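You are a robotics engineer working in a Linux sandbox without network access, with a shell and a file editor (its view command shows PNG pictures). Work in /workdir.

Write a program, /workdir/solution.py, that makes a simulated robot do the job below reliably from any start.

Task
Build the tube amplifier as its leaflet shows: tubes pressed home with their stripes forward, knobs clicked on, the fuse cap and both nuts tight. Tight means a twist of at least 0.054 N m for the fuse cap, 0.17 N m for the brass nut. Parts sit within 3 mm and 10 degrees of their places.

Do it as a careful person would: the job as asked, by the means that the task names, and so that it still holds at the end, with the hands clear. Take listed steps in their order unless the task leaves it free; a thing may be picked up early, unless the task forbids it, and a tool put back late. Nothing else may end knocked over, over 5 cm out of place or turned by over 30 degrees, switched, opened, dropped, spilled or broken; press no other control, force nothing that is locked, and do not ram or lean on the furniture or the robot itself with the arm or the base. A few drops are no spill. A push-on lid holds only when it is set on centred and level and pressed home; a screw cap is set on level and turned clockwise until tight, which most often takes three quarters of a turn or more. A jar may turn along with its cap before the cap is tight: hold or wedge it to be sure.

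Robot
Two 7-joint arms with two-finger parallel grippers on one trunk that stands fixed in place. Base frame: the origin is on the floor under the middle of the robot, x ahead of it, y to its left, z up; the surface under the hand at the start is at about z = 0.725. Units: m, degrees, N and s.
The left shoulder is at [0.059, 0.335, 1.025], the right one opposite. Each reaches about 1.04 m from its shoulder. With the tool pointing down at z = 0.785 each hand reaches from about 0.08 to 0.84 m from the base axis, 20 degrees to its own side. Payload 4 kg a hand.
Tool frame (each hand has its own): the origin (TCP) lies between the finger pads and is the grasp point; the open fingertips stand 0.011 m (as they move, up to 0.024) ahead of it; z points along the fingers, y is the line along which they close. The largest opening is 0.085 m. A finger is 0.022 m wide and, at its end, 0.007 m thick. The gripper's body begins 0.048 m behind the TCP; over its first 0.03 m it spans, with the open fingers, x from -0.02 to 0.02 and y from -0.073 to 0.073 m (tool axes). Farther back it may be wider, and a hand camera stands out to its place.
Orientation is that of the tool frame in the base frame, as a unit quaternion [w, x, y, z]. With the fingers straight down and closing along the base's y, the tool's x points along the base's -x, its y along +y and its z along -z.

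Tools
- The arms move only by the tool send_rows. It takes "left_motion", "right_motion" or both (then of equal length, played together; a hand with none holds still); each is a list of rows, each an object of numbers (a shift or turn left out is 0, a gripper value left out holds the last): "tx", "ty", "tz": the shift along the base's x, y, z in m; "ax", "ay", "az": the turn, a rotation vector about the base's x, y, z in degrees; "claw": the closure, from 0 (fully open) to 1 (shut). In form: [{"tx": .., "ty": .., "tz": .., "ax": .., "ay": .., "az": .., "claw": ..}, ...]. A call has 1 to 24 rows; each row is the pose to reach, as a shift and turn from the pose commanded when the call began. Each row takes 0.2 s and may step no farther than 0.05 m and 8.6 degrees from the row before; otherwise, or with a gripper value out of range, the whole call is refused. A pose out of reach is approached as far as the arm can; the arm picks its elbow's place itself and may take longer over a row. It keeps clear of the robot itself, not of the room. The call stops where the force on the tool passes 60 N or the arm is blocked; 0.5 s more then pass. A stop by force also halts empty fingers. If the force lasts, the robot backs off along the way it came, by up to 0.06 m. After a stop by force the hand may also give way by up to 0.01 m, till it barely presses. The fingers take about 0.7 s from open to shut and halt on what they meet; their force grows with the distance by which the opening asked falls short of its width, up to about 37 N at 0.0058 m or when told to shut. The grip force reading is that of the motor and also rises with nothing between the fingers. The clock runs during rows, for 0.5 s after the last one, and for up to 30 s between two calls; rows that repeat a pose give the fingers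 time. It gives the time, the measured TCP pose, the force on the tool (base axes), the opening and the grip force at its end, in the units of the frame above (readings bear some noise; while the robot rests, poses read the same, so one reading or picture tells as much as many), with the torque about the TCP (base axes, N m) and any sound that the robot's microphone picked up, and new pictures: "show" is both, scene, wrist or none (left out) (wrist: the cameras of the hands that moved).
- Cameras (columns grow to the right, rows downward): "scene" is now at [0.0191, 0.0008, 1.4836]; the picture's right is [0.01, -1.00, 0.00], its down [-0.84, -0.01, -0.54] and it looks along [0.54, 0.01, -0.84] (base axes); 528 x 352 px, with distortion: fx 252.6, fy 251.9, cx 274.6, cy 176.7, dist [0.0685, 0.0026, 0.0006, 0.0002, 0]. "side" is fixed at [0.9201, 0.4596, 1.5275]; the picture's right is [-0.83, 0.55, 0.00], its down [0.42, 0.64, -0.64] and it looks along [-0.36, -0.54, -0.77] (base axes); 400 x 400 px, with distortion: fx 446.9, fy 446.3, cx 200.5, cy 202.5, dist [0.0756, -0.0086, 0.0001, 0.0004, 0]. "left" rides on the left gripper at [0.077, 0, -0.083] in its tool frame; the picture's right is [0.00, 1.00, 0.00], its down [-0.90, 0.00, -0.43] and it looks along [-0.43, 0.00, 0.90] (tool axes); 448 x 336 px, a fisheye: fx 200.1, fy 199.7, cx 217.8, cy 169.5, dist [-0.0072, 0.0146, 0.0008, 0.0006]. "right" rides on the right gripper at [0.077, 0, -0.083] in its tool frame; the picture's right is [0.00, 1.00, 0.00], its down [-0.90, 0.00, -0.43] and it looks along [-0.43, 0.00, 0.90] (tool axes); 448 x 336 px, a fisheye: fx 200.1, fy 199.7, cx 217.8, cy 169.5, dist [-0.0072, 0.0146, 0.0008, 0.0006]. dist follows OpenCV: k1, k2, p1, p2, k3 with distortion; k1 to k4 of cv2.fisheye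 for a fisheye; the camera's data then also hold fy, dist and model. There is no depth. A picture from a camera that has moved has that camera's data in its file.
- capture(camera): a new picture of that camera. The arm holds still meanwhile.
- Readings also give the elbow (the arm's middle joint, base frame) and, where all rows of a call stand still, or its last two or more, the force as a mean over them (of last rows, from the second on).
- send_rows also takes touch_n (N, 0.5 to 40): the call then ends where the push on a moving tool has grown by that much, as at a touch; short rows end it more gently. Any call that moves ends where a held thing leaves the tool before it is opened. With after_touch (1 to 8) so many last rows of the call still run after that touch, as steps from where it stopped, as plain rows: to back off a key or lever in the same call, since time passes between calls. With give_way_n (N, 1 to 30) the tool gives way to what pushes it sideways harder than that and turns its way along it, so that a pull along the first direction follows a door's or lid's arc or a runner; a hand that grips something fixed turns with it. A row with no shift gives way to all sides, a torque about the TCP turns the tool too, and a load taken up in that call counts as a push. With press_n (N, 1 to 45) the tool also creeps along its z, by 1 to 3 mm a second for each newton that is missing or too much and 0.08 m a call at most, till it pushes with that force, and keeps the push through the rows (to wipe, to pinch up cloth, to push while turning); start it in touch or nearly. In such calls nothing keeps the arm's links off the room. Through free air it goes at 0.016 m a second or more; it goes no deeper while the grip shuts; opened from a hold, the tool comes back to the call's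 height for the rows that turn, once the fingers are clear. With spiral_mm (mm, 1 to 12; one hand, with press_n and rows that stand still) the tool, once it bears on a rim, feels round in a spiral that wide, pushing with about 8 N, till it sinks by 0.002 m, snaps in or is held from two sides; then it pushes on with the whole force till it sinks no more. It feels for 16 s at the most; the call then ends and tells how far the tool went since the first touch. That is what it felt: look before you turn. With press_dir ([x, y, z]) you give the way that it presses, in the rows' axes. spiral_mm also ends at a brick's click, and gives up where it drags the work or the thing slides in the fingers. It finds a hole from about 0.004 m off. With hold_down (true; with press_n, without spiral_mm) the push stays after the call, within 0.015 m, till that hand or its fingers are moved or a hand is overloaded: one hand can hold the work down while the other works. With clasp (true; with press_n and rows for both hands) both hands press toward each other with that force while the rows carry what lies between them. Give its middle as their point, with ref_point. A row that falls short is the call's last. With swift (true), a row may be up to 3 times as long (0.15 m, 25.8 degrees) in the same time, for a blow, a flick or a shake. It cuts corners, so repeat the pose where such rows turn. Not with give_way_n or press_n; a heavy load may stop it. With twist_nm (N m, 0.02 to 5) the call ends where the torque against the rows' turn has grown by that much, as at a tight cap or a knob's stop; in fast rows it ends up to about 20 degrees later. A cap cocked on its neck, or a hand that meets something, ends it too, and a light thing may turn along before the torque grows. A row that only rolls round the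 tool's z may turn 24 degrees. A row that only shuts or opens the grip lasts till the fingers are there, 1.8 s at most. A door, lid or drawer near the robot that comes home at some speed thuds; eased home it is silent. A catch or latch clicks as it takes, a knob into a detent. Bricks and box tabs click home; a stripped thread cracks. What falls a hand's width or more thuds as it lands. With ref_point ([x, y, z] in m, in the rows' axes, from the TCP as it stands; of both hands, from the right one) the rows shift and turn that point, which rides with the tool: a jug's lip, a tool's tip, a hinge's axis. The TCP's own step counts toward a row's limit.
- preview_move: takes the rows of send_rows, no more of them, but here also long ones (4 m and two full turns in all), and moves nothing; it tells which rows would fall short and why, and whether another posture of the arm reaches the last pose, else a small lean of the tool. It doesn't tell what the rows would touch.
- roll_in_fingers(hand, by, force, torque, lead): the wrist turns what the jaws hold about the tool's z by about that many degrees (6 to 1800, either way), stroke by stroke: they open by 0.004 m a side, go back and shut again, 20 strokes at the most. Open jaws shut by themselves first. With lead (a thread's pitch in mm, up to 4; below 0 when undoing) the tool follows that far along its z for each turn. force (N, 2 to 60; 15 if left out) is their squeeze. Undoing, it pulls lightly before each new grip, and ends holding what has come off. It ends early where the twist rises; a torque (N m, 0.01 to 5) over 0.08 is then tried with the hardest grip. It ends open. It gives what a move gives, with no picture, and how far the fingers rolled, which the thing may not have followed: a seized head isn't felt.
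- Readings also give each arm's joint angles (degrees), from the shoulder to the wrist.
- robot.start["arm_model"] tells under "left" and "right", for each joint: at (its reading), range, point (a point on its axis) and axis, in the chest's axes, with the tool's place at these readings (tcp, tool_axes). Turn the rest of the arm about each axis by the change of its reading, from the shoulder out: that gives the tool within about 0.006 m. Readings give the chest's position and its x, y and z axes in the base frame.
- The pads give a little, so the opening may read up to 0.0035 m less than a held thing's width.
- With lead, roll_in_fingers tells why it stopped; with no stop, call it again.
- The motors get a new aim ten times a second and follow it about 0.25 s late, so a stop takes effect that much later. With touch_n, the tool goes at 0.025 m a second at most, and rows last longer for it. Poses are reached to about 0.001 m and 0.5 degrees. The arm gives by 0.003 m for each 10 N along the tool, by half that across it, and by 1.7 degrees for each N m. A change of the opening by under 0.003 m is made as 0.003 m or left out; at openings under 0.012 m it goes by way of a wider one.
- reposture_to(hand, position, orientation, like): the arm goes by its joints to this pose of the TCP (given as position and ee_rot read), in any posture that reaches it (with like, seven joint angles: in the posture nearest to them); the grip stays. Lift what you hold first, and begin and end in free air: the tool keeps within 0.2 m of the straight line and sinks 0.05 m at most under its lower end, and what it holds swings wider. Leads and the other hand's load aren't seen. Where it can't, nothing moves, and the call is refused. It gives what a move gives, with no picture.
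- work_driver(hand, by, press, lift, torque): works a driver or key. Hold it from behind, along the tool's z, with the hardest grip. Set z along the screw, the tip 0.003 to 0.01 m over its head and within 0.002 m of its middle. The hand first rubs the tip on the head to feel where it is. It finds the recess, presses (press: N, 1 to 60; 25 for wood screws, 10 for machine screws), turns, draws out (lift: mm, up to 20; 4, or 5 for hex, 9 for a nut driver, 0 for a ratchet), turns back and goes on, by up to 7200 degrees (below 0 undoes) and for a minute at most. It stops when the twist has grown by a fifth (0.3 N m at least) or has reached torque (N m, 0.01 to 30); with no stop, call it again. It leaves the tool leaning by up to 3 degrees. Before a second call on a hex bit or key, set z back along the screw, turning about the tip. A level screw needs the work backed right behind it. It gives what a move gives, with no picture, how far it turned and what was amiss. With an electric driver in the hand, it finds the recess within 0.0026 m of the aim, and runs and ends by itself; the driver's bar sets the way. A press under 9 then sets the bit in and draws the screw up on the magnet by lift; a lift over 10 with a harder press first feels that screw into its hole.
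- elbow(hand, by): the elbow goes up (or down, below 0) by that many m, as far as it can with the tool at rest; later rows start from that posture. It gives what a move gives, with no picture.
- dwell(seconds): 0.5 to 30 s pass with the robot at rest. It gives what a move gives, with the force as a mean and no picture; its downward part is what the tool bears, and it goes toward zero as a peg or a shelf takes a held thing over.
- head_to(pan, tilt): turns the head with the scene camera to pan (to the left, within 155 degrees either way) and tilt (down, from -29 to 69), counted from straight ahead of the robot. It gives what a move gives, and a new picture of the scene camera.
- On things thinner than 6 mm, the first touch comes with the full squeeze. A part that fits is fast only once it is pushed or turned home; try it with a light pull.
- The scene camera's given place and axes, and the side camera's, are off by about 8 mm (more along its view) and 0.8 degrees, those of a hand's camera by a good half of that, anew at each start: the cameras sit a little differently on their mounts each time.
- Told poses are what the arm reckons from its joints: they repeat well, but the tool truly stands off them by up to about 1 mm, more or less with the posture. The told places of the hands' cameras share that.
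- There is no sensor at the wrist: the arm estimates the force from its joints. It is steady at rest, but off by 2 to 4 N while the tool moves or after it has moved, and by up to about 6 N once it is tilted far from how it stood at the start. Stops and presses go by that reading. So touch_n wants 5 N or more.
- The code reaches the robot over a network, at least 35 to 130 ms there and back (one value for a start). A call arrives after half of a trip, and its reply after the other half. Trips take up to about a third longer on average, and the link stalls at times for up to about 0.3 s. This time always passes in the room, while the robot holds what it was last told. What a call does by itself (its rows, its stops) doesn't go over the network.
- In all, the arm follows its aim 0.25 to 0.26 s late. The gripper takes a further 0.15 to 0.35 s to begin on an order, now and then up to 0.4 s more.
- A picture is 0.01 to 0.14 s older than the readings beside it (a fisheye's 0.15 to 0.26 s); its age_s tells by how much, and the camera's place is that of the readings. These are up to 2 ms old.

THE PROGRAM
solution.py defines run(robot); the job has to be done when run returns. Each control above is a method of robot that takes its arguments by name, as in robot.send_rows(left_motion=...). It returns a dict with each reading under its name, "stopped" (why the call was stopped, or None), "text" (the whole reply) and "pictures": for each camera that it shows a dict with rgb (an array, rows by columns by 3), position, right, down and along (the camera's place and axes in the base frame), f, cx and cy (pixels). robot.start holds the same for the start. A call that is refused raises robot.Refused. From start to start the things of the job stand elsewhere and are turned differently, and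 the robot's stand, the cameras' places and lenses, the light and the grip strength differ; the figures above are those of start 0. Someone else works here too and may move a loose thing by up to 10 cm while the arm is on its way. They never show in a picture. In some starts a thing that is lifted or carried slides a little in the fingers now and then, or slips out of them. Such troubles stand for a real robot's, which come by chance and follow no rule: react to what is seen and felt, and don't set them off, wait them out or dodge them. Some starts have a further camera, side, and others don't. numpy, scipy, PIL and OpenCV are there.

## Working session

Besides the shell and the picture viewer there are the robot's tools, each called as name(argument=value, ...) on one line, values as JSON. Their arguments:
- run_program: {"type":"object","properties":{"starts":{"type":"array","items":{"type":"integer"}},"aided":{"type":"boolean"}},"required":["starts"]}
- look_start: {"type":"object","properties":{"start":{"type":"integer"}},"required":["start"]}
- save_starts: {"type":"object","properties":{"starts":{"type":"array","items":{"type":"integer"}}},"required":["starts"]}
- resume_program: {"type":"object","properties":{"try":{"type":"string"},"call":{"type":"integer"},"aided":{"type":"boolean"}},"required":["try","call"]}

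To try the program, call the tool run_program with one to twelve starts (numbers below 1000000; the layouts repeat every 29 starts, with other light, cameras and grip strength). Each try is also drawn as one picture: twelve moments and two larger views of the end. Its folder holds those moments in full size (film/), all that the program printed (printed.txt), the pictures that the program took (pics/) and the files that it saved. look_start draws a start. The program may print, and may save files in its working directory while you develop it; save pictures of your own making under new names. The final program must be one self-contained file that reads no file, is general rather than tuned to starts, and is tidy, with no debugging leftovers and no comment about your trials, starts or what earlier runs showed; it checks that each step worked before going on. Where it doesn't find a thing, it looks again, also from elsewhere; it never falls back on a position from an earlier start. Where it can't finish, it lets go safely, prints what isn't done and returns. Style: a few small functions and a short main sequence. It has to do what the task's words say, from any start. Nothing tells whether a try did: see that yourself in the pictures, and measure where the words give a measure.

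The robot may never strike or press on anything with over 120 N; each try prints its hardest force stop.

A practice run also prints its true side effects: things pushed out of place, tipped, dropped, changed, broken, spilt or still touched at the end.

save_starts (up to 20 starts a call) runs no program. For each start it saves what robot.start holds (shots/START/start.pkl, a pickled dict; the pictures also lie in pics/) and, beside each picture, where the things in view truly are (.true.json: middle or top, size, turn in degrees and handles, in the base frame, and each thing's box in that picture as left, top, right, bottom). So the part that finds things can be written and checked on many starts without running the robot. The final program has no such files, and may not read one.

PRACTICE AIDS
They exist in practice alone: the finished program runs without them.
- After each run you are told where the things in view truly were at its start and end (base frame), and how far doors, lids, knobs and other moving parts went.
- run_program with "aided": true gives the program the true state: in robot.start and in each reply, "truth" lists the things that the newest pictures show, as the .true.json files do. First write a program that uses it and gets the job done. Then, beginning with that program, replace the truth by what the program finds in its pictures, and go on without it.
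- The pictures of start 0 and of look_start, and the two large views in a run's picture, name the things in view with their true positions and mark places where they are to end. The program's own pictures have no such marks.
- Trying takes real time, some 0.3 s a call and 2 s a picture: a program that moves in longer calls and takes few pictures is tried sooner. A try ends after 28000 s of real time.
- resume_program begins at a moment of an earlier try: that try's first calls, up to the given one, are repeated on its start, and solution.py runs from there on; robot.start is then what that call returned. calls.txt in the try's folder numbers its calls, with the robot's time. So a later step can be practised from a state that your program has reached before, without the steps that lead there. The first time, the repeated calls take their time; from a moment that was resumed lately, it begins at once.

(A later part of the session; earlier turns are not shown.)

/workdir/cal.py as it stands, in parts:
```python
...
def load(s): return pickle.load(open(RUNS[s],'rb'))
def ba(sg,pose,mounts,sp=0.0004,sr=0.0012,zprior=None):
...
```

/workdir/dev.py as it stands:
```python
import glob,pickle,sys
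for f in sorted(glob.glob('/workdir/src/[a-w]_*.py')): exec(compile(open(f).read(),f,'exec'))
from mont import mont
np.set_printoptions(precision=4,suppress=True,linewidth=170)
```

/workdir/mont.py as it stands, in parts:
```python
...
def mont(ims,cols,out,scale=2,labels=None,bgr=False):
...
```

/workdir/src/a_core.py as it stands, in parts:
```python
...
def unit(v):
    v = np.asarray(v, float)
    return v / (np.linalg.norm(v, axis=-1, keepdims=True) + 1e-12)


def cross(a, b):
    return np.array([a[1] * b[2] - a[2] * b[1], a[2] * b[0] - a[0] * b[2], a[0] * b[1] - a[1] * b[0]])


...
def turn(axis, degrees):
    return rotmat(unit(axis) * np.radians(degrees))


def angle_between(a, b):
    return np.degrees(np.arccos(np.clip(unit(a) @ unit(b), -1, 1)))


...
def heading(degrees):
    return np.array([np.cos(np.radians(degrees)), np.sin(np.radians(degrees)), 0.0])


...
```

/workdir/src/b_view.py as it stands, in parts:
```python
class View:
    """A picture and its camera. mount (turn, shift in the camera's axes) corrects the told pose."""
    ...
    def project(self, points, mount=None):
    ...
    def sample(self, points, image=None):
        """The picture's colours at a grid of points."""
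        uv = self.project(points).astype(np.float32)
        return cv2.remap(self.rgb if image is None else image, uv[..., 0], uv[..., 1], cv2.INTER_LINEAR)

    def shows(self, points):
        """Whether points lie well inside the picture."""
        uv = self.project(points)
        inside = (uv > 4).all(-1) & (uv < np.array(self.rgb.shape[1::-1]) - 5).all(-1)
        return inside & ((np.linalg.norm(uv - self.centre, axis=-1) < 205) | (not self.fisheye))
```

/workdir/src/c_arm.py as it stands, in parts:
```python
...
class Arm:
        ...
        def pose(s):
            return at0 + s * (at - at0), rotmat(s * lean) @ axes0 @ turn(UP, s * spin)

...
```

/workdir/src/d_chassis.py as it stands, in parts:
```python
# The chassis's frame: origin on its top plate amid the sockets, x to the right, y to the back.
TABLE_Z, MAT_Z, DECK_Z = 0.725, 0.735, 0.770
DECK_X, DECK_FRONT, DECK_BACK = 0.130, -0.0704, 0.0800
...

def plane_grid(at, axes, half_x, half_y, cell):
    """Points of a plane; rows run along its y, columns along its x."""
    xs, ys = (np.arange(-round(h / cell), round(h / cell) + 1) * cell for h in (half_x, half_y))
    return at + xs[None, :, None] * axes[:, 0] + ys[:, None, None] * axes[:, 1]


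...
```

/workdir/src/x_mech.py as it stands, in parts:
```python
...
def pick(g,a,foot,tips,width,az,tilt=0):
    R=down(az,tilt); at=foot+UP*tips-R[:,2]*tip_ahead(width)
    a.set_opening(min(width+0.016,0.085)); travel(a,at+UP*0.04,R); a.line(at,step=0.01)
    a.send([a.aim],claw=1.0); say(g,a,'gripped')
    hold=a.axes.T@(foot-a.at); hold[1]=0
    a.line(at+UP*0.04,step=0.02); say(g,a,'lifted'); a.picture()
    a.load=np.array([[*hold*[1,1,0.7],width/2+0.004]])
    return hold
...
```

View /workdir/v/z0.png

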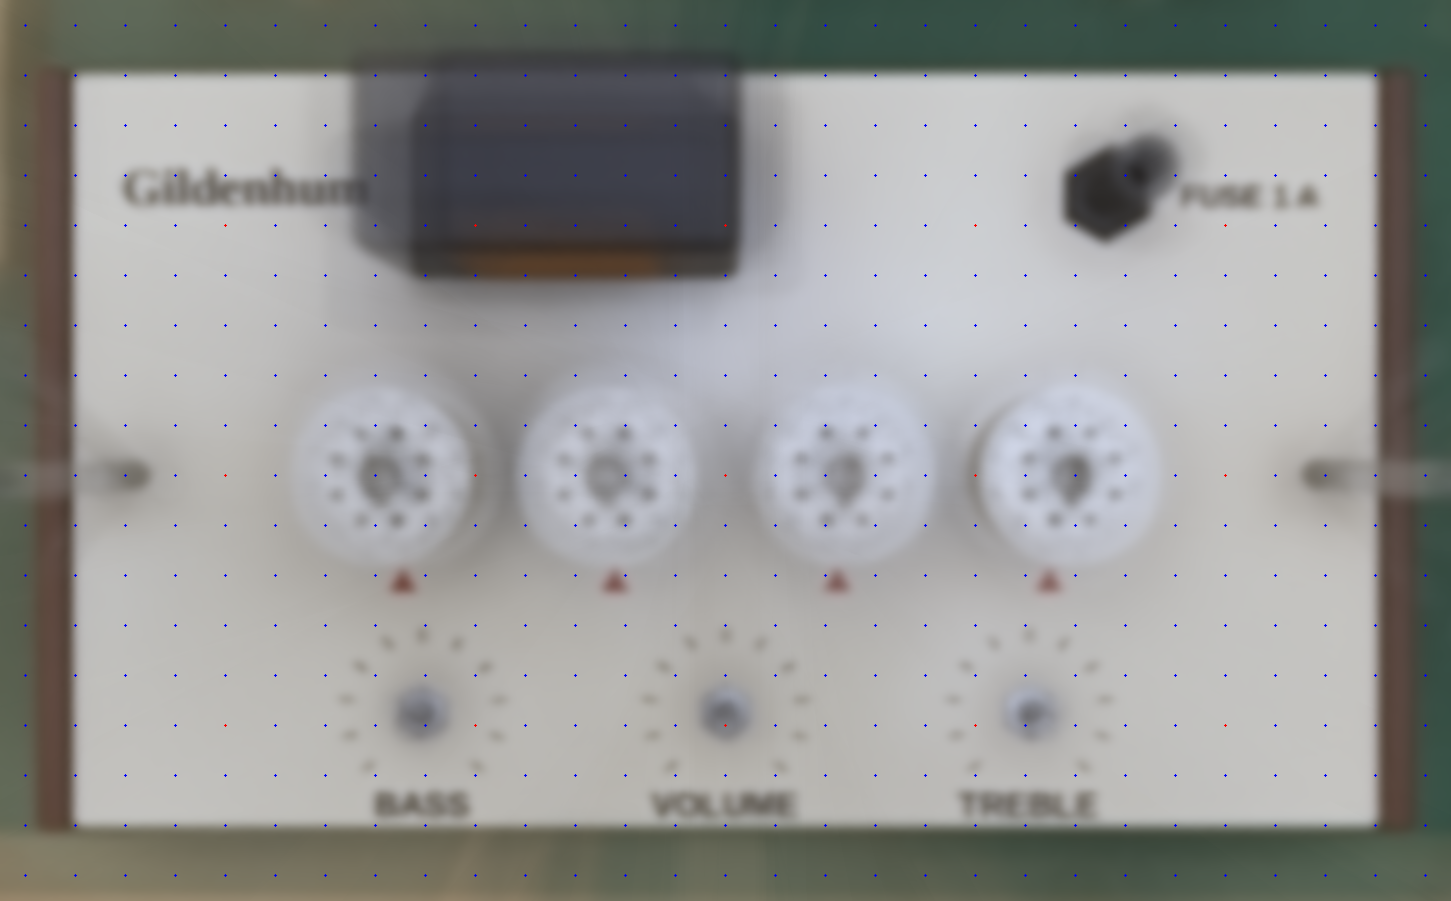

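```bash
cd /workdir && python -c "
import cv2,numpy as np
def c(z,x0,x1,y0,y1): return cv2.imread('v/z%d.png'%z)[475-y1*5:475-y0*5,725+x0*5:725+x1*5]
cv2.imwrite('v/a.png',np.hstack([c(34,-70,10,30,85),c(22,60,95,30,85),c(51,100,135,-25,30),c(51,-135,-100,-25,30),c(14,45,85,-25,30)]))
"
```

```text
(no output)
```

View /workdir/v/a.png

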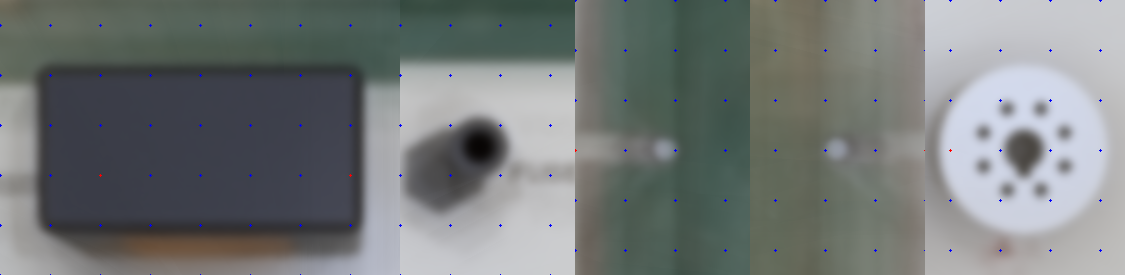

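```bash
cd /workdir && python - <<'E'
s=open('src/d_chassis.py').read()
a=s.index('TABLE_Z, MAT_Z'); b=s.index('def plane_grid')
s=s[:a]+'''TABLE_Z, MAT_Z, DECK_Z = 0.725, 0.735, 0.7708
DECK_X, DECK_FRONT, DECK_BACK = 0.1292, -0.0695, 0.0795
SOCKETS = [np.array([x, 0, 0.014]) for x in (-0.064, -0.022, 0.022, 0.064)]
SHAFTS = [np.array([x, -0.047, 0]) for x in (-0.060, 0, 0.060)]
STUDS = [np.array([x, 0, 0.051]) for x in (-0.117, 0.117)]
FUSE_HOLDER = np.array([0.075, 0.055, 0.022])
TRANSFORMER = np.array([-0.030, 0.055, 0.034])

PIN_HOLES = np.array([0.0088 * heading(a) for a in np.arange(22.5, 360, 45)])
DIAL_TICKS = np.array([0.0155 * heading(a) for a in np.arange(-45, 226, 27)])
SPOTS = ([(p, PIN_HOLES, 0.04) for p in SOCKETS] + [(p, DIAL_TICKS, 0.012) for p in SHAFTS]
         + [(np.array([p[0], -0.0218, 0]), np.zeros((1, 3)), 0.06) for p in SOCKETS])
EDGES = ([(np.array([s * DECK_X, y, -0.0006]), s * X) for s in (-1, 1) for y in np.r_[-0.06:-0.01:4j, 0.015:0.07:4j]]
         + [(np.array([x, DECK_FRONT, -0.001]), -Y) for x in (-0.12, -0.1, -0.08, -0.04, -0.02, 0.02, 0.04, 0.08, 0.1, 0.12)]
         + [(np.array([x, DECK_BACK, -0.0008]), Y) for x in np.r_[-0.12:-0.09:3j, 0.02:0.12:7j]])


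'''+s[b:]
open('src/d_chassis.py','w').write(s)
E
python cal.py | cut -c1-170; cat > m10.py <<'E'
exec(open('cal.py').read().split("if __name__")[0])
C=pickle.load(open('cal.pkl','rb')); ims=[];lab=[]
for s in map(int,sys.argv[2].split(',')):
    d=load(s)
    for x in d['shots']:
        if any(w in x['tag'] for w in sys.argv[1].split(',')):
            v=View(x['pic'],C[s]['mounts'][x['hand']]); u,w=v.project(np.array(x['target'])).astype(int); h=int(sys.argv[3])
            ims.append(x['pic']['rgb'][w-h:w+h,u-h:u+h]); lab.append(f"{s}")
mont(ims,int(sys.argv[4]),'v/a.png',float(sys.argv[5]),lab)
E
python m10.py knob,nut,spacer,fuse 5,21,13,8 32 12 2
```

```text
1 d [-0.  -0.3  1. ] yaw 0.2 tilt 0.1 0 ok 563/563 rms 0.16 off 0.06 0.45 [-0.6  0.2 -0.1  5.9  1.   0.5] [-0.2  0.1 -0.3  6.3  1.9  0.6] 4
2 d [-1.   0.1 -0.8] yaw 0.3 tilt 1.7 2 ok 510/511 rms 0.18 off 0.06 0.41 [-0.4 -0.3  0.  -3.1  1.   0.1] [ 0.1 -0.3  0.1  4.1  1.7  0.1] 4
0 d [-1.1 -0.2  0.7] yaw -0.3 tilt 0.3 0 ok 560/561 rms 0.18 off 0.05 0.46 [-0.4  0.6  0.   0.7  2.2 -4.5] [-0.1  0.  -0.2  1.8 -1.7  1.8] 5
10 d [ 0.6 -0.4  1.3] yaw 0.0 tilt 0.1 0 ok 551/551 rms 0.13 off 0.06 0.41 [ 0.2 -0.2  0.2 -3.9  2.  -2.3] [-0.3  0.1 -0.6  2.9  0.1  5.8] 5
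13 d [ 0.9 -0.6  1.3] yaw -0.1 tilt 0.1 0 ok 562/563 rms 0.17 off 0.08 0.49 [-0.   0.1  0.2 -2.8 -7.1 -1.8] [ 0.1  0.6  0.  -0.1  1.6  4.2] 6
16 d [-0.4 -0.2  0.4] yaw -0.2 tilt 0.3 0 ok 564/564 rms 0.16 off 0.06 0.46 [-0.3  0.2 -0.   1.8  0.2  2.7] [ 0.1 -0.1 -0.1  0.9 -0.4  4.1] 4
19 d [0.9 0.  0.7] yaw -0.1 tilt 3.0 3 ok 543/543 rms 0.16 off 0.05 0.38 [ 0.1 -0.2 -0.1  0.2  1.  -1. ] [ 0.1 -0.1 -0.1  1.6 -1.  -5. ] 5
20 d [-1.5  0.4  3.4] yaw 0.2 tilt 2.9 3 ok 536/538 rms 0.18 off 0.07 0.35 [-0.4  0.1  0.2  1.4 -4.6  2.3] [ 0.2 -0.1 -0.7  1.1 -0.1 -2. ] 5
21 d [-0.1  0.1  0.2] yaw -0.2 tilt 1.5 2 ok 516/518 rms 0.14 off 0.03 0.26 [-0.2  0.2 -0.3  1.1  8.4  2.2] [-0.3  0.5  0.2 -2.3 -0.6  1.1] 4
23 d [ 0.4 -0.2 -0.9] yaw 0.1 tilt 1.6 2 ok 475/475 rms 0.17 off 0.04 0.28 [ -0.4   0.2   0.4   1.7   2.2 -11. ] [ 0.1 -0.1 -0.1 -3.1  7.8 -1.6] 5
4 d [-0.   0.9  0.8] yaw -0.4 tilt 0.3 0 ok 550/551 rms 0.20 off 0.03 0.27 [-0.1 -0.3  0.2  1.1  3.5 -3.2] [-0.1  0.1  0.4  3.3 -0.6  3.7] 5
5 d [-0.4 -0.3  1.8] yaw -0.2 tilt 0.2 0 ok 556/557 rms 0.15 off 0.04 0.4 [  0.2  -0.2   0.2  -0.2   1.3 -10.6] [ 0.4  0.2 -0.3 -2.5  1.8  1.2] 5
7 d [ 0.7  0.1 -0.3] yaw 0.2 tilt 2.8 3 ok 548/548 rms 0.19 off 0.04 0.26 [-0.4  0.1 -0.5 -4.3 -1.7  2. ] [-0.1 -0.3  0.6  4.8 -0.4 -1.1] 5
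8 d [-0.1  0.7 -0.2] yaw -0.4 tilt 1.4 1 ok 534/538 rms 0.19 off 0.05 0.37 [-0.2  0.1  0.1 -1.5  2.6 -2.4] [-0.1  0.2 -0.3  1.7  4.7  3.4] 5
[0.0734 0.0494 0.2063 0.079  0.0824 0.2057] [0.1717 0.1581 0.6786 0.3532 0.3549 0.685 ]
```

View /workdir/v/a.png

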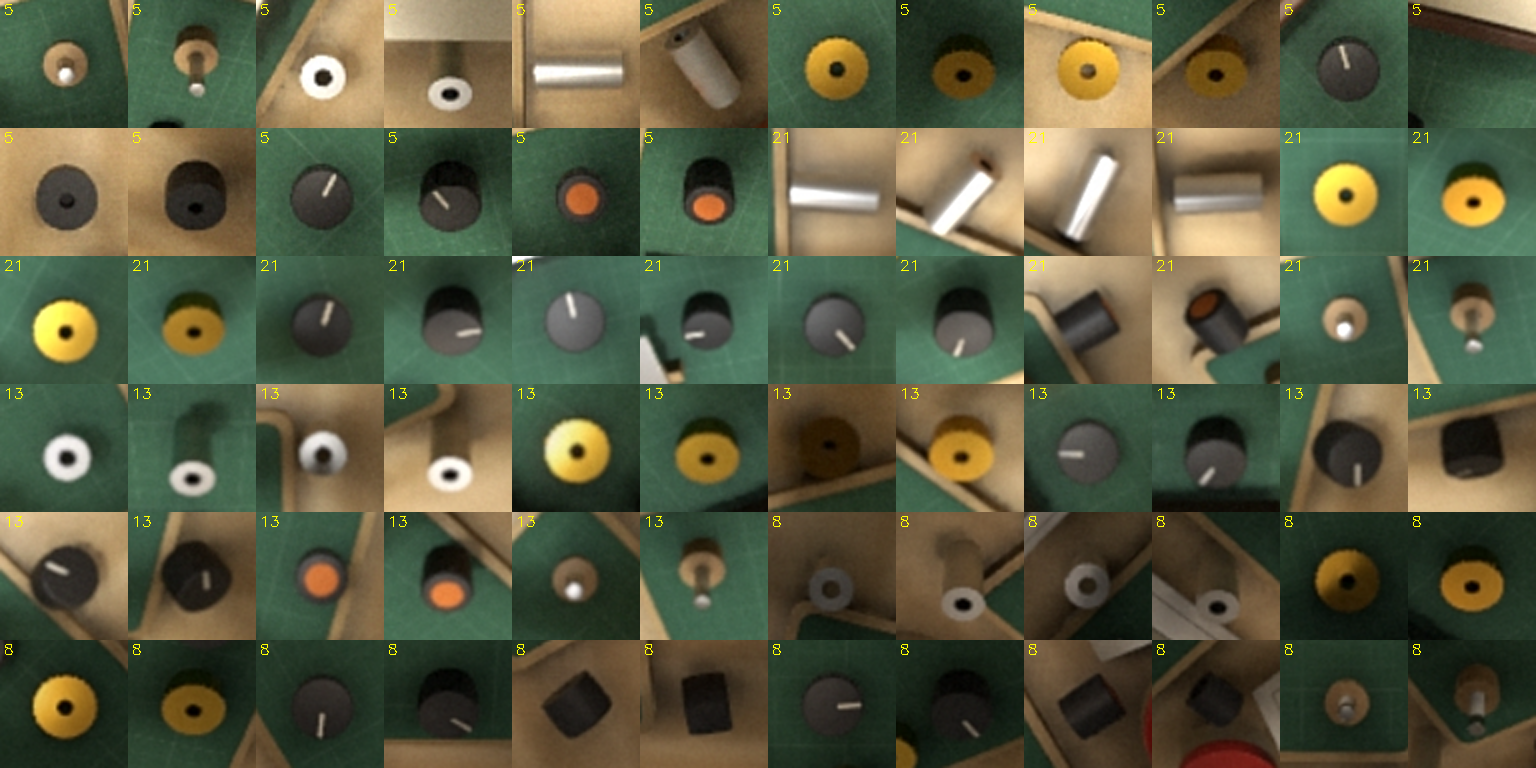

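```bash
cd /workdir && python m10.py tube,cover 5,13,8,16,19 56 10 1.38
```

```text
(no output)
```

View /workdir/v/a.png

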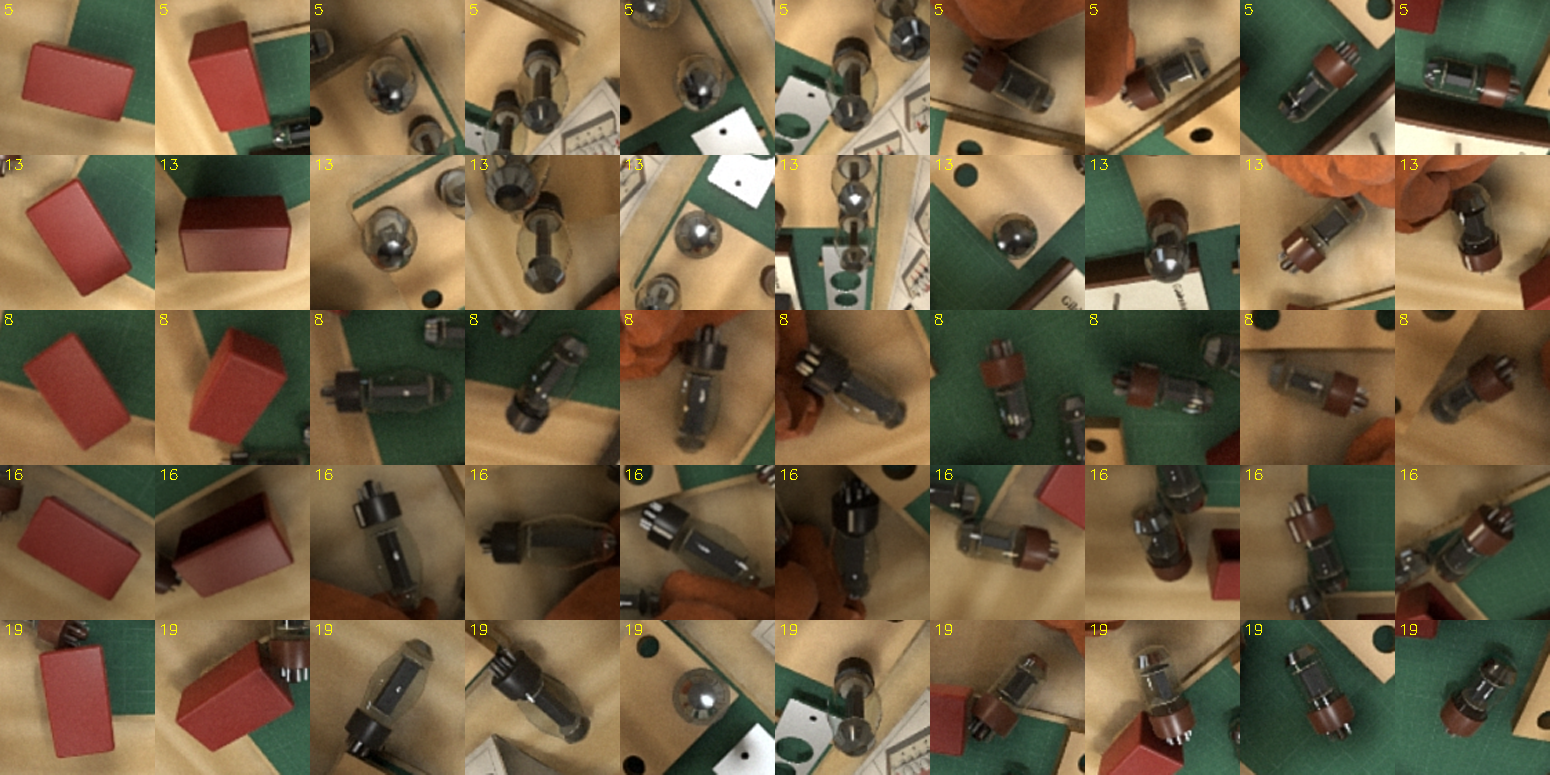

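```bash
cd /workdir && cat > m11.py <<'E'
exec(open('cal.py').read().split("if __name__")[0])
C=pickle.load(open('cal.pkl','rb')); D={}
def lin(a): return ((a+1)/256)**2.2
for s,c in C.items():
    d=load(s); at,R=c['pose']; white={}
    for h in('left','right'):
        P=at+np.array([[x,y,0] for x in (-.11,-.09,.09,.11) for y in(-.06,-.03,.03)])@R.T
        cols=np.concatenate([View(x['pic'],c['mounts'][h]).sample(P[None])[0] for x in d['shots'] if x['tag']=='calib' and x['hand']==h])
        white[h]=np.median(cols[cols.max(1)<250],0)
    print(s,white,end=' ')
    pl=[t for t in d['truth'] if t['name']=='guard plate'][0]; Rm=turn(UP,pl['yaw']+90); M=np.r_[pl['centre'][:2],0]-Rm@[0.095,0,0]
    rng=np.random.default_rng(0)
    for x in d['shots']:
        if x['hand']=='scene': continue
        v=View(x['pic'],c['mounts'][x['hand']]); cam=v.pose()[0]; im=cv2.GaussianBlur(v.rgb,(0,0),0.8)
        def add(name,P):
            P=np.array(P); ok=v.shows(P)&(v.project(P)[:,1]<185)&(np.linalg.norm(P-cam,axis=1)<0.36)
            if ok.any(): D.setdefault(name,[]).append((v.sample(P[ok][None],im)[0]+4)/(white[x['hand']]+4))
        add('mat',M+np.c_[rng.uniform(-.12,.0,8),rng.uniform(-.25,-.16,8),[.735]*8]@Rm.T)
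        add('table',M+np.c_[rng.uniform(-.3,-.17,8),rng.uniform(-.3,-.2,8),[.725]*8]@Rm.T)
        add('rack',M+np.c_[rng.uniform(.05,.07,3),rng.uniform(.16,.26,3),[.751]*3]@Rm.T)
        add('plate',M+np.c_[rng.uniform(.075,.115,3),rng.choice([-.1,.1],3),[.752]*3]@Rm.T)
        add('deck',at+np.array([[.1,-.04,0],[-.1,-.04,0],[.04,.05,0]])@R.T)
        for t in d['truth']:
            top=np.r_[t['centre'][:2],t['foot_top_z'][1]]; ring=np.array([heading(a) for a in range(0,360,90)]); side=unit((cam-top)*[1,1,0]); slant=angle_between(cam-top,UP)
            if 'shirt' in t['name']: add('shirt',np.array(t['centre'])+0.02*ring)
            if t['tilt']: continue
            r={'brass nut':.007,'amplifier knob':.008,'spacer':.0055,'fuse cap':.002,'transformer cover':.012,'large tube':.006,'small tube':.006,'badge tin':0.015}.get(t['name'])
            if r:
                add(t['name']+' top',top+r*ring)
                if slant>28 and 'tube' not in t['name']: add(t['name']+' side',[top+side*t['size'][1]/2-UP*t['size'][2]/2])
                if slant>28 and 'tube' in t['name']: add(t['name']+' base',[top+side*0.0155-UP*(t['size'][2]-0.022)])
print()
ims=[]
for k,a in sorted(D.items()):
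    a=np.log(np.concatenate(a)); f=np.c_[a[:,0]-a[:,1],a[:,2]-a[:,1],a[:,1]]
    print('%-24s'%k,len(f),*[np.percentile(f[:,i],[10,50,90]).round(2) for i in range(3)])
    im=np.zeros((160,320,3),np.uint8); im[:,[50,210,159]]=70; im[110,:160]=70; im[40,160:]=70
    for r,b,g in f:
        cv2.circle(im,(int(50+r*100),int(110+b*80)-0),0,(255,255,255)); cv2.circle(im,(int(210+r*100),int(40-g*40)),0,(255,255,0))
    ims.append((k,im))
mont([i for _,i in ims],5,'v/a.png',1,[k for k,_ in ims])
E
python m11.py
```

```text
1 {'left': array([191.3618, 173.4531, 149.0879], dtype=float32), 'right': array([219.6172, 202.8125, 170.0049], dtype=float32)} 2 {'left': array([196.7842, 181.875 , 152.7842], dtype=float32), 'right': array([209.3594, 194.1094, 168.7656], dtype=float32)} 0 {'left': array([188.2354, 176.9062, 147.2812], dtype=float32), 'right': array([157.293 , 147.3994, 122.6729], dtype=float32)} 10 {'left': array([230.3281, 216.6816, 181.5566], dtype=float32), 'right': array([228.8008, 213.7812, 181.7812], dtype=float32)} 13 {'left': array([221.9141, 211.9648, 183.    ], dtype=float32), 'right': array([224.6646, 211.125 , 180.8027], dtype=float32)} 16 {'left': array([182.73  , 170.8301, 142.605 ], dtype=float32), 'right': array([185.6709, 174.2207, 145.9287], dtype=float32)} 19 {'left': array([210.5269, 202.0767, 177.709 ], dtype=float32), 'right': array([232.9297, 212.8008, 186.1289], dtype=float32)} 20 {'left': array([222.582 , 200.625 , 171.0469], dtype=float32), 'right': array([221.3516, 198.    , 166.6875], dtype=float32)} 21 {'left': array([187.3115, 172.438 , 146.2642], dtype=float32), 'right': array([222.6484, 203.8125, 163.625 ], dtype=float32)} 23 {'left': array([235.0005, 213.2656, 176.625 ], dtype=float32), 'right': array([164.4688, 147.5625, 118.9111], dtype=float32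)} 4 {'left': array([224.    , 210.0156, 178.7188], dtype=float32), 'right': array([237.8145, 227.0625, 198.8223], dtype=float32)} 5 {'left': array([231.3867, 216.3525, 182.4131], dtype=float32), 'right': array([181.9365, 166.9385, 134.2852], dtype=float32)} 7 {'left': array([225.9902, 210.2969, 175.5918], dtype=float32), 'right': array([210.9062, 209.7812, 183.1055], dtype=float32)} 8 {'left': array([191.3008, 165.2637, 130.1016], dtype=float32), 'right': array([158.1133, 140.2832, 112.6074], dtype=float32)} 
amplifier knob side      337 [-0.36 -0.23  0.15] [-0.23 -0.1  -0.01] [-2.69 -2.35 -1.72]
amplifier knob top       1747 [-0.11 -0.03  0.01] [0.02 0.09 0.13] [-1.52 -1.19 -0.59]
badge tin side           86 [0.12 0.16 0.27] [-0.27 -0.24 -0.17] [-1.18 -0.92 -0.52]
badge tin top            287 [0.32 0.65 1.26] [-0.13 -0.01  0.06] [-1.57 -0.92 -0.35]
brass nut side           256 [-0.35 -0.18  0.26] [-1.67 -1.37 -0.82] [-1.87 -1.57 -0.96]
brass nut top            1467 [0.08 0.22 0.27] [-1.11 -0.96 -0.48] [-0.95 -0.55  0.09]
deck                     366 [-0.08 -0.01  0.02] [-0.02  0.01  0.09] [-0.16  0.07  0.3 ]
fuse cap side            109 [-0.32 -0.2   0.11] [-0.22 -0.11 -0.02] [-2.65 -2.34 -1.87]
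fuse cap top             530 [0.41 0.5  0.58] [-0.63 -0.51 -0.36] [-0.88 -0.59 -0.2 ]
large tube base          155 [0.12 0.22 0.28] [-0.5  -0.36 -0.17] [-2.24 -1.98 -1.2 ]
large tube top           327 [-0.05  0.03  0.12] [-0.17 -0.03  0.1 ] [-1.44 -1.04 -0.47]
mat                      1674 [-0.51 -0.47 -0.12] [-0.16 -0.11 -0.02] [-1.23 -0.81 -0.44]
plate                    533 [-0.06 -0.03 -0.  ] [0.06 0.1  0.15] [-0.38 -0.17  0.16]
rack                     445 [0.12 0.15 0.17] [-0.29 -0.24 -0.16] [-0.42 -0.25 -0.08]
shirt                    169 [0.41 0.49 0.58] [-0.51 -0.27 -0.13] [-1.49 -1.1  -0.81]
small tube base          57 [0.3  0.39 0.51] [-0.56 -0.45 -0.32] [-2.07 -1.85 -1.45]
small tube top           196 [-0.04  0.03  0.12] [-0.18 -0.03  0.1 ] [-1.48 -1.09 -0.55]
spacer side              244 [-0.52 -0.36  0.11] [-0.21 -0.15 -0.09] [-1.38 -1.03 -0.7 ]
spacer top               1187 [-0.09 -0.03  0.01] [-0.01  0.08  0.13] [-0.73 -0.29  0.15]
table                    564 [0.08 0.11 0.15] [-0.25 -0.2  -0.14] [-0.57 -0.27  0.02]
transformer cover side   98 [0.64 0.79 0.95] [-0.27 -0.18  0.04] [-2.19 -1.78 -1.04]
transformer cover top    406 [0.5  0.79 0.93] [-0.06  0.    0.08] [-1.36 -1.13 -0.8 ]
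```

```bash
cd /workdir
cat > src/f_parts.py <<'E'


# Colours as log red/green, log blue/green and log green against the top plate's colour: mean, then spread.
TONES = {
    'mat': [(-0.46, -0.11, -0.9, 0.08, 0.05, 0.45), (-0.17, -0.17, -0.7, 0.12, 0.05, 0.35)],
    'wood': [(0.12, -0.21, -0.3, 0.04, 0.06, 0.3), (0.19, -0.36, -1.0, 0.05, 0.09, 0.4)],
    'plain': [(0.0, 0.0, 0.0, 0.04, 0.05, 0.25)],
    'cloth': [(0.52, -0.4, -1.2, 0.1, 0.14, 0.5)],
    'black': [(-0.01, 0.05, -1.3, 0.09, 0.08, 0.4), (0.0, -0.12, -2.3, 0.2, 0.15, 0.35)],
    'steel': [(-0.02, 0.07, -0.35, 0.05, 0.07, 0.55)],
    'brass': [(0.2, -0.95, -0.5, 0.08, 0.25, 0.5), (0.05, -1.3, -1.5, 0.25, 0.3, 0.4)],
    'orange': [(0.52, -0.52, -0.7, 0.08, 0.12, 0.4)],
    'red': [(0.78, -0.03, -1.3, 0.17, 0.1, 0.55)],
    'brown': [(0.42, -0.12, -1.5, 0.13, 0.14, 0.45)],
}
RIVALS = {'black': ('mat', 'wood', 'plain', 'cloth', 'red', 'brown'), 'steel': ('mat', 'wood', 'plain', 'cloth'),
          'brass': ('mat', 'wood', 'cloth'), 'orange': ('wood', 'brass', 'brown', 'red', 'black'),
          'red': ('wood', 'cloth', 'brown', 'black'), 'brown': ('wood', 'cloth', 'red', 'black', 'mat')}
MATERIALS = list(RIVALS)


def evidence(view, white, hidden):
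    """For each material a map from -1 (something else) to 1, one above the other; 0 where the picture is hidden."""
    smooth = cv2.GaussianBlur(view.rgb, (0, 0), 0.7) + 4
    red, green, blue = np.log(smooth / (white + 4).astype(np.float32)).transpose(2, 0, 1)
    features, grain = (red - green, blue - green, green), (1.5 / smooth[..., 1]) ** 2
    density = {}
    for name, tones in TONES.items():
        density[name] = 0
        for tone in tones:
            variances = [spread ** 2 + grain for spread in tone[3:]]
            distance = sum((f - mean) ** 2 / v for f, mean, v in zip(features, tone, variances))
            density[name] += (1 + distance / 12) ** -7.5 / np.sqrt(np.prod(variances, 0))
    maps = [2 * density[name] / (density[name] + sum(density[other] for other in rivals) + 3) - 1
            for name, rivals in RIVALS.items()]
    return np.vstack([cv2.GaussianBlur(m * ~hidden, (0, 0), 1.0) for m in maps]).astype(np.float32)


def turned_surface(profile, step):
    """Points and area normals of a profile (radius, height, ... in mm) that is turned about z."""
    rows = []
    for (r0, z0), (r1, z1) in zip(profile, profile[1:]):
        count = max(round(np.hypot(r1 - r0, z1 - z0) / step), 1)
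        for share in (np.arange(count) + 0.5) / count:
            radius, z = r0 + share * (r1 - r0), z0 + share * (z1 - z0)
            around = max(round(2 * np.pi * radius / step), 4)
            for out in map(heading, (np.arange(around) + len(rows) % 2 / 2) * 360 / around):
                rows.append(np.r_[radius * out + z * UP, (out * (z1 - z0) - UP * (r1 - r0)) * 2 * np.pi * radius / around / count])
    return np.array(rows)


def box_surface(size, step):
    rows = []
    for axis in range(3):
        u, v, w = np.roll(np.diag(size), -axis, 0)
        counts = [max(round(np.linalg.norm(edge) / step), 1) for edge in (u, v)]
        rows += [np.r_[((i + 0.5) / counts[0] - 0.5) * u + ((j + 0.5) / counts[1] - 0.5) * v + side * w / 2,
                       side * cross(u, v) / np.prod(counts)] for i, j in np.ndindex(*counts) for side in (-1, 1)]
    return np.array(rows)


def drum(radius, low, high):
    return [(0, low), (radius, low), (radius, high), (0, high)]


def body(material, radius, low, high, step, weight=1.0, margin=3.0):
    """Patches (surface, material, weight) that ask for a material in a cylinder, and for none of it just outside."""
    return [(turned_surface(drum(radius, low, high), step), material, 1.5 * weight),
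            (turned_surface(drum(radius + margin, low - margin, high + margin), 1.3 * step), material, -0.5 * weight)]


def face(material, inner, outer, z, weight):
    profile = [(outer, z), (inner, z)]
    return [(turned_surface(profile if z > 0 else profile[::-1], 2.2), material, weight)]


class Kind:
    """A kind of part: its size and how it looks. Its frame lies in its middle, with z up as it is built in."""

    def __init__(self, name, count, size, patches):
        self.name, self.count, self.size = name, count, np.array(size) / 1000
        self.round = size[0] == size[1]
        self.width, self.height = self.size[1:]
        surface = np.vstack([surface for surface, _, _ in patches]).astype(np.float32)
        self.points, self.normals = surface[:, :3] / 1000, surface[:, 3:]
        self.material = np.concatenate([[MATERIALS.index(m)] * len(s) for s, m, _ in patches])
        self.weight = np.concatenate([[w] * len(s) for s, _, w in patches]).astype(np.float32)


def tube_patches(half, base):
    return (body(base, 15.7, 13 - half, 31 - half, 4.5) + body('black', 7, 1 - half, 13 - half, 4.5, 0.5)
            + body('black', 6.8, 38 - half, half - 14, 4.5) + body('black', 11.5, half - 12, half - 2, 4.5, 0.7))


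COVER = Kind('cover', 1, (74, 42, 40), [(box_surface([74, 42, 40], 5), 'red', 1.5), (box_surface([82, 50, 48], 6), 'red', -0.5)])
FUSE = Kind('fuse', 1, (6, 6, 32), body('steel', 3, 10, 16, 1.8, margin=2) + body('steel', 3, -16, -10, 1.8, margin=2))
CAP = Kind('fuse cap', 1, (20, 20, 20), body('black', 9.8, -10, 10, 3) + face('black', 0, 7, 10, -1) + face('orange', 0, 6.5, 10, 1.5))
SMALL_TUBE = Kind('small tube', 2, (32, 32, 77), tube_patches(38.5, 'brown'))
LARGE_TUBE = Kind('large tube', 2, (38, 38, 98), tube_patches(49, 'black'))
SPACER = Kind('spacer', 2, (15, 15, 34), body('steel', 7.5, -17, 17, 2.6))
NUT = Kind('nut', 2, (22, 22, 12), body('brass', 11, -6, 6, 3))
KNOB = Kind('knob', 3, (24, 24, 17), body('black', 11.8, -8.5, 8.5, 3))


def likeness(kind, places, frames, views):
    """For each pose, how much area (mm², mean of the views) looks as the part would, and what share of its area that is."""
    places, frames = places.astype(np.float32), frames.astype(np.float32)
    points = places[:, None] + kind.points @ frames.transpose(0, 2, 1)
    area = whole = 0
    for view in views:
        towards = unit(view.pose()[0] - places).astype(np.float32)
        weights = np.maximum(np.einsum('nij,ni->nj', frames, towards) @ kind.normals.T, 0) * kind.weight
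        uv, rows = view.project(points).astype(np.float32), len(view.rgb)
        row = np.clip(uv[..., 1], 0, rows - 1) + (rows * kind.material).astype(np.float32)
        area = area + (weights * cv2.remap(view.evidence, uv[..., 0], row, cv2.INTER_LINEAR)).sum(1)
        whole = whole + np.abs(weights).sum(1)
    return area / len(views), area / whole
E
cat > m12.py <<'E'
exec(open('cal.py').read().split("if __name__")[0])
C=pickle.load(open('cal.pkl','rb'))
def views(s):
    d=load(s); c=C[s]; at,R=c['pose']; white={}
    for h in('left','right'):
        P=at+np.array([[x,y,0] for x in (-.11,-.09,.09,.11) for y in(-.06,-.03,.03)])@R.T
        cols=np.concatenate([View(x['pic'],c['mounts'][h]).sample(P[None])[0] for x in d['shots'] if x['tag']=='calib' and x['hand']==h])
        white[h]=np.median(cols[cols.max(1)<250],0)
    out=[]
    for x in d['shots']:
        if x['hand']=='scene': continue
        v=View(x['pic'],c['mounts'][x['hand']]); v.tag=x['tag']; v.white=white[x['hand']]; v.hand=x['hand']; v.target=np.array(x['target']); v.tool=x['pose']; out.append(v)
    return out,d['truth'],c
if __name__=='__main__':
    ims=[]
    for s,i in ((8,6),(8,-1),(13,5),(13,-2),(16,6)):
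        V,T,c=views(s); v=[v for v in V if v.tag=='survey'][i%6] if i<0 else V[i]
        t=time.time(); E=evidence(v,v.white,np.zeros((336,448),bool)).reshape(-1,336,448)*127+127; print(time.time()-t)
        ims+=[v.rgb[:250],np.dstack([E[2],E[1],E[0]])[:250],np.dstack([E[4],E[3],E[5]])[:250]]
    mont(ims,3,'v/a.png',1.1)
E
python m12.py
```

```text
0.14236164093017578
0.060991764068603516
0.060660600662231445
0.06373167037963867
0.054387807846069336
```

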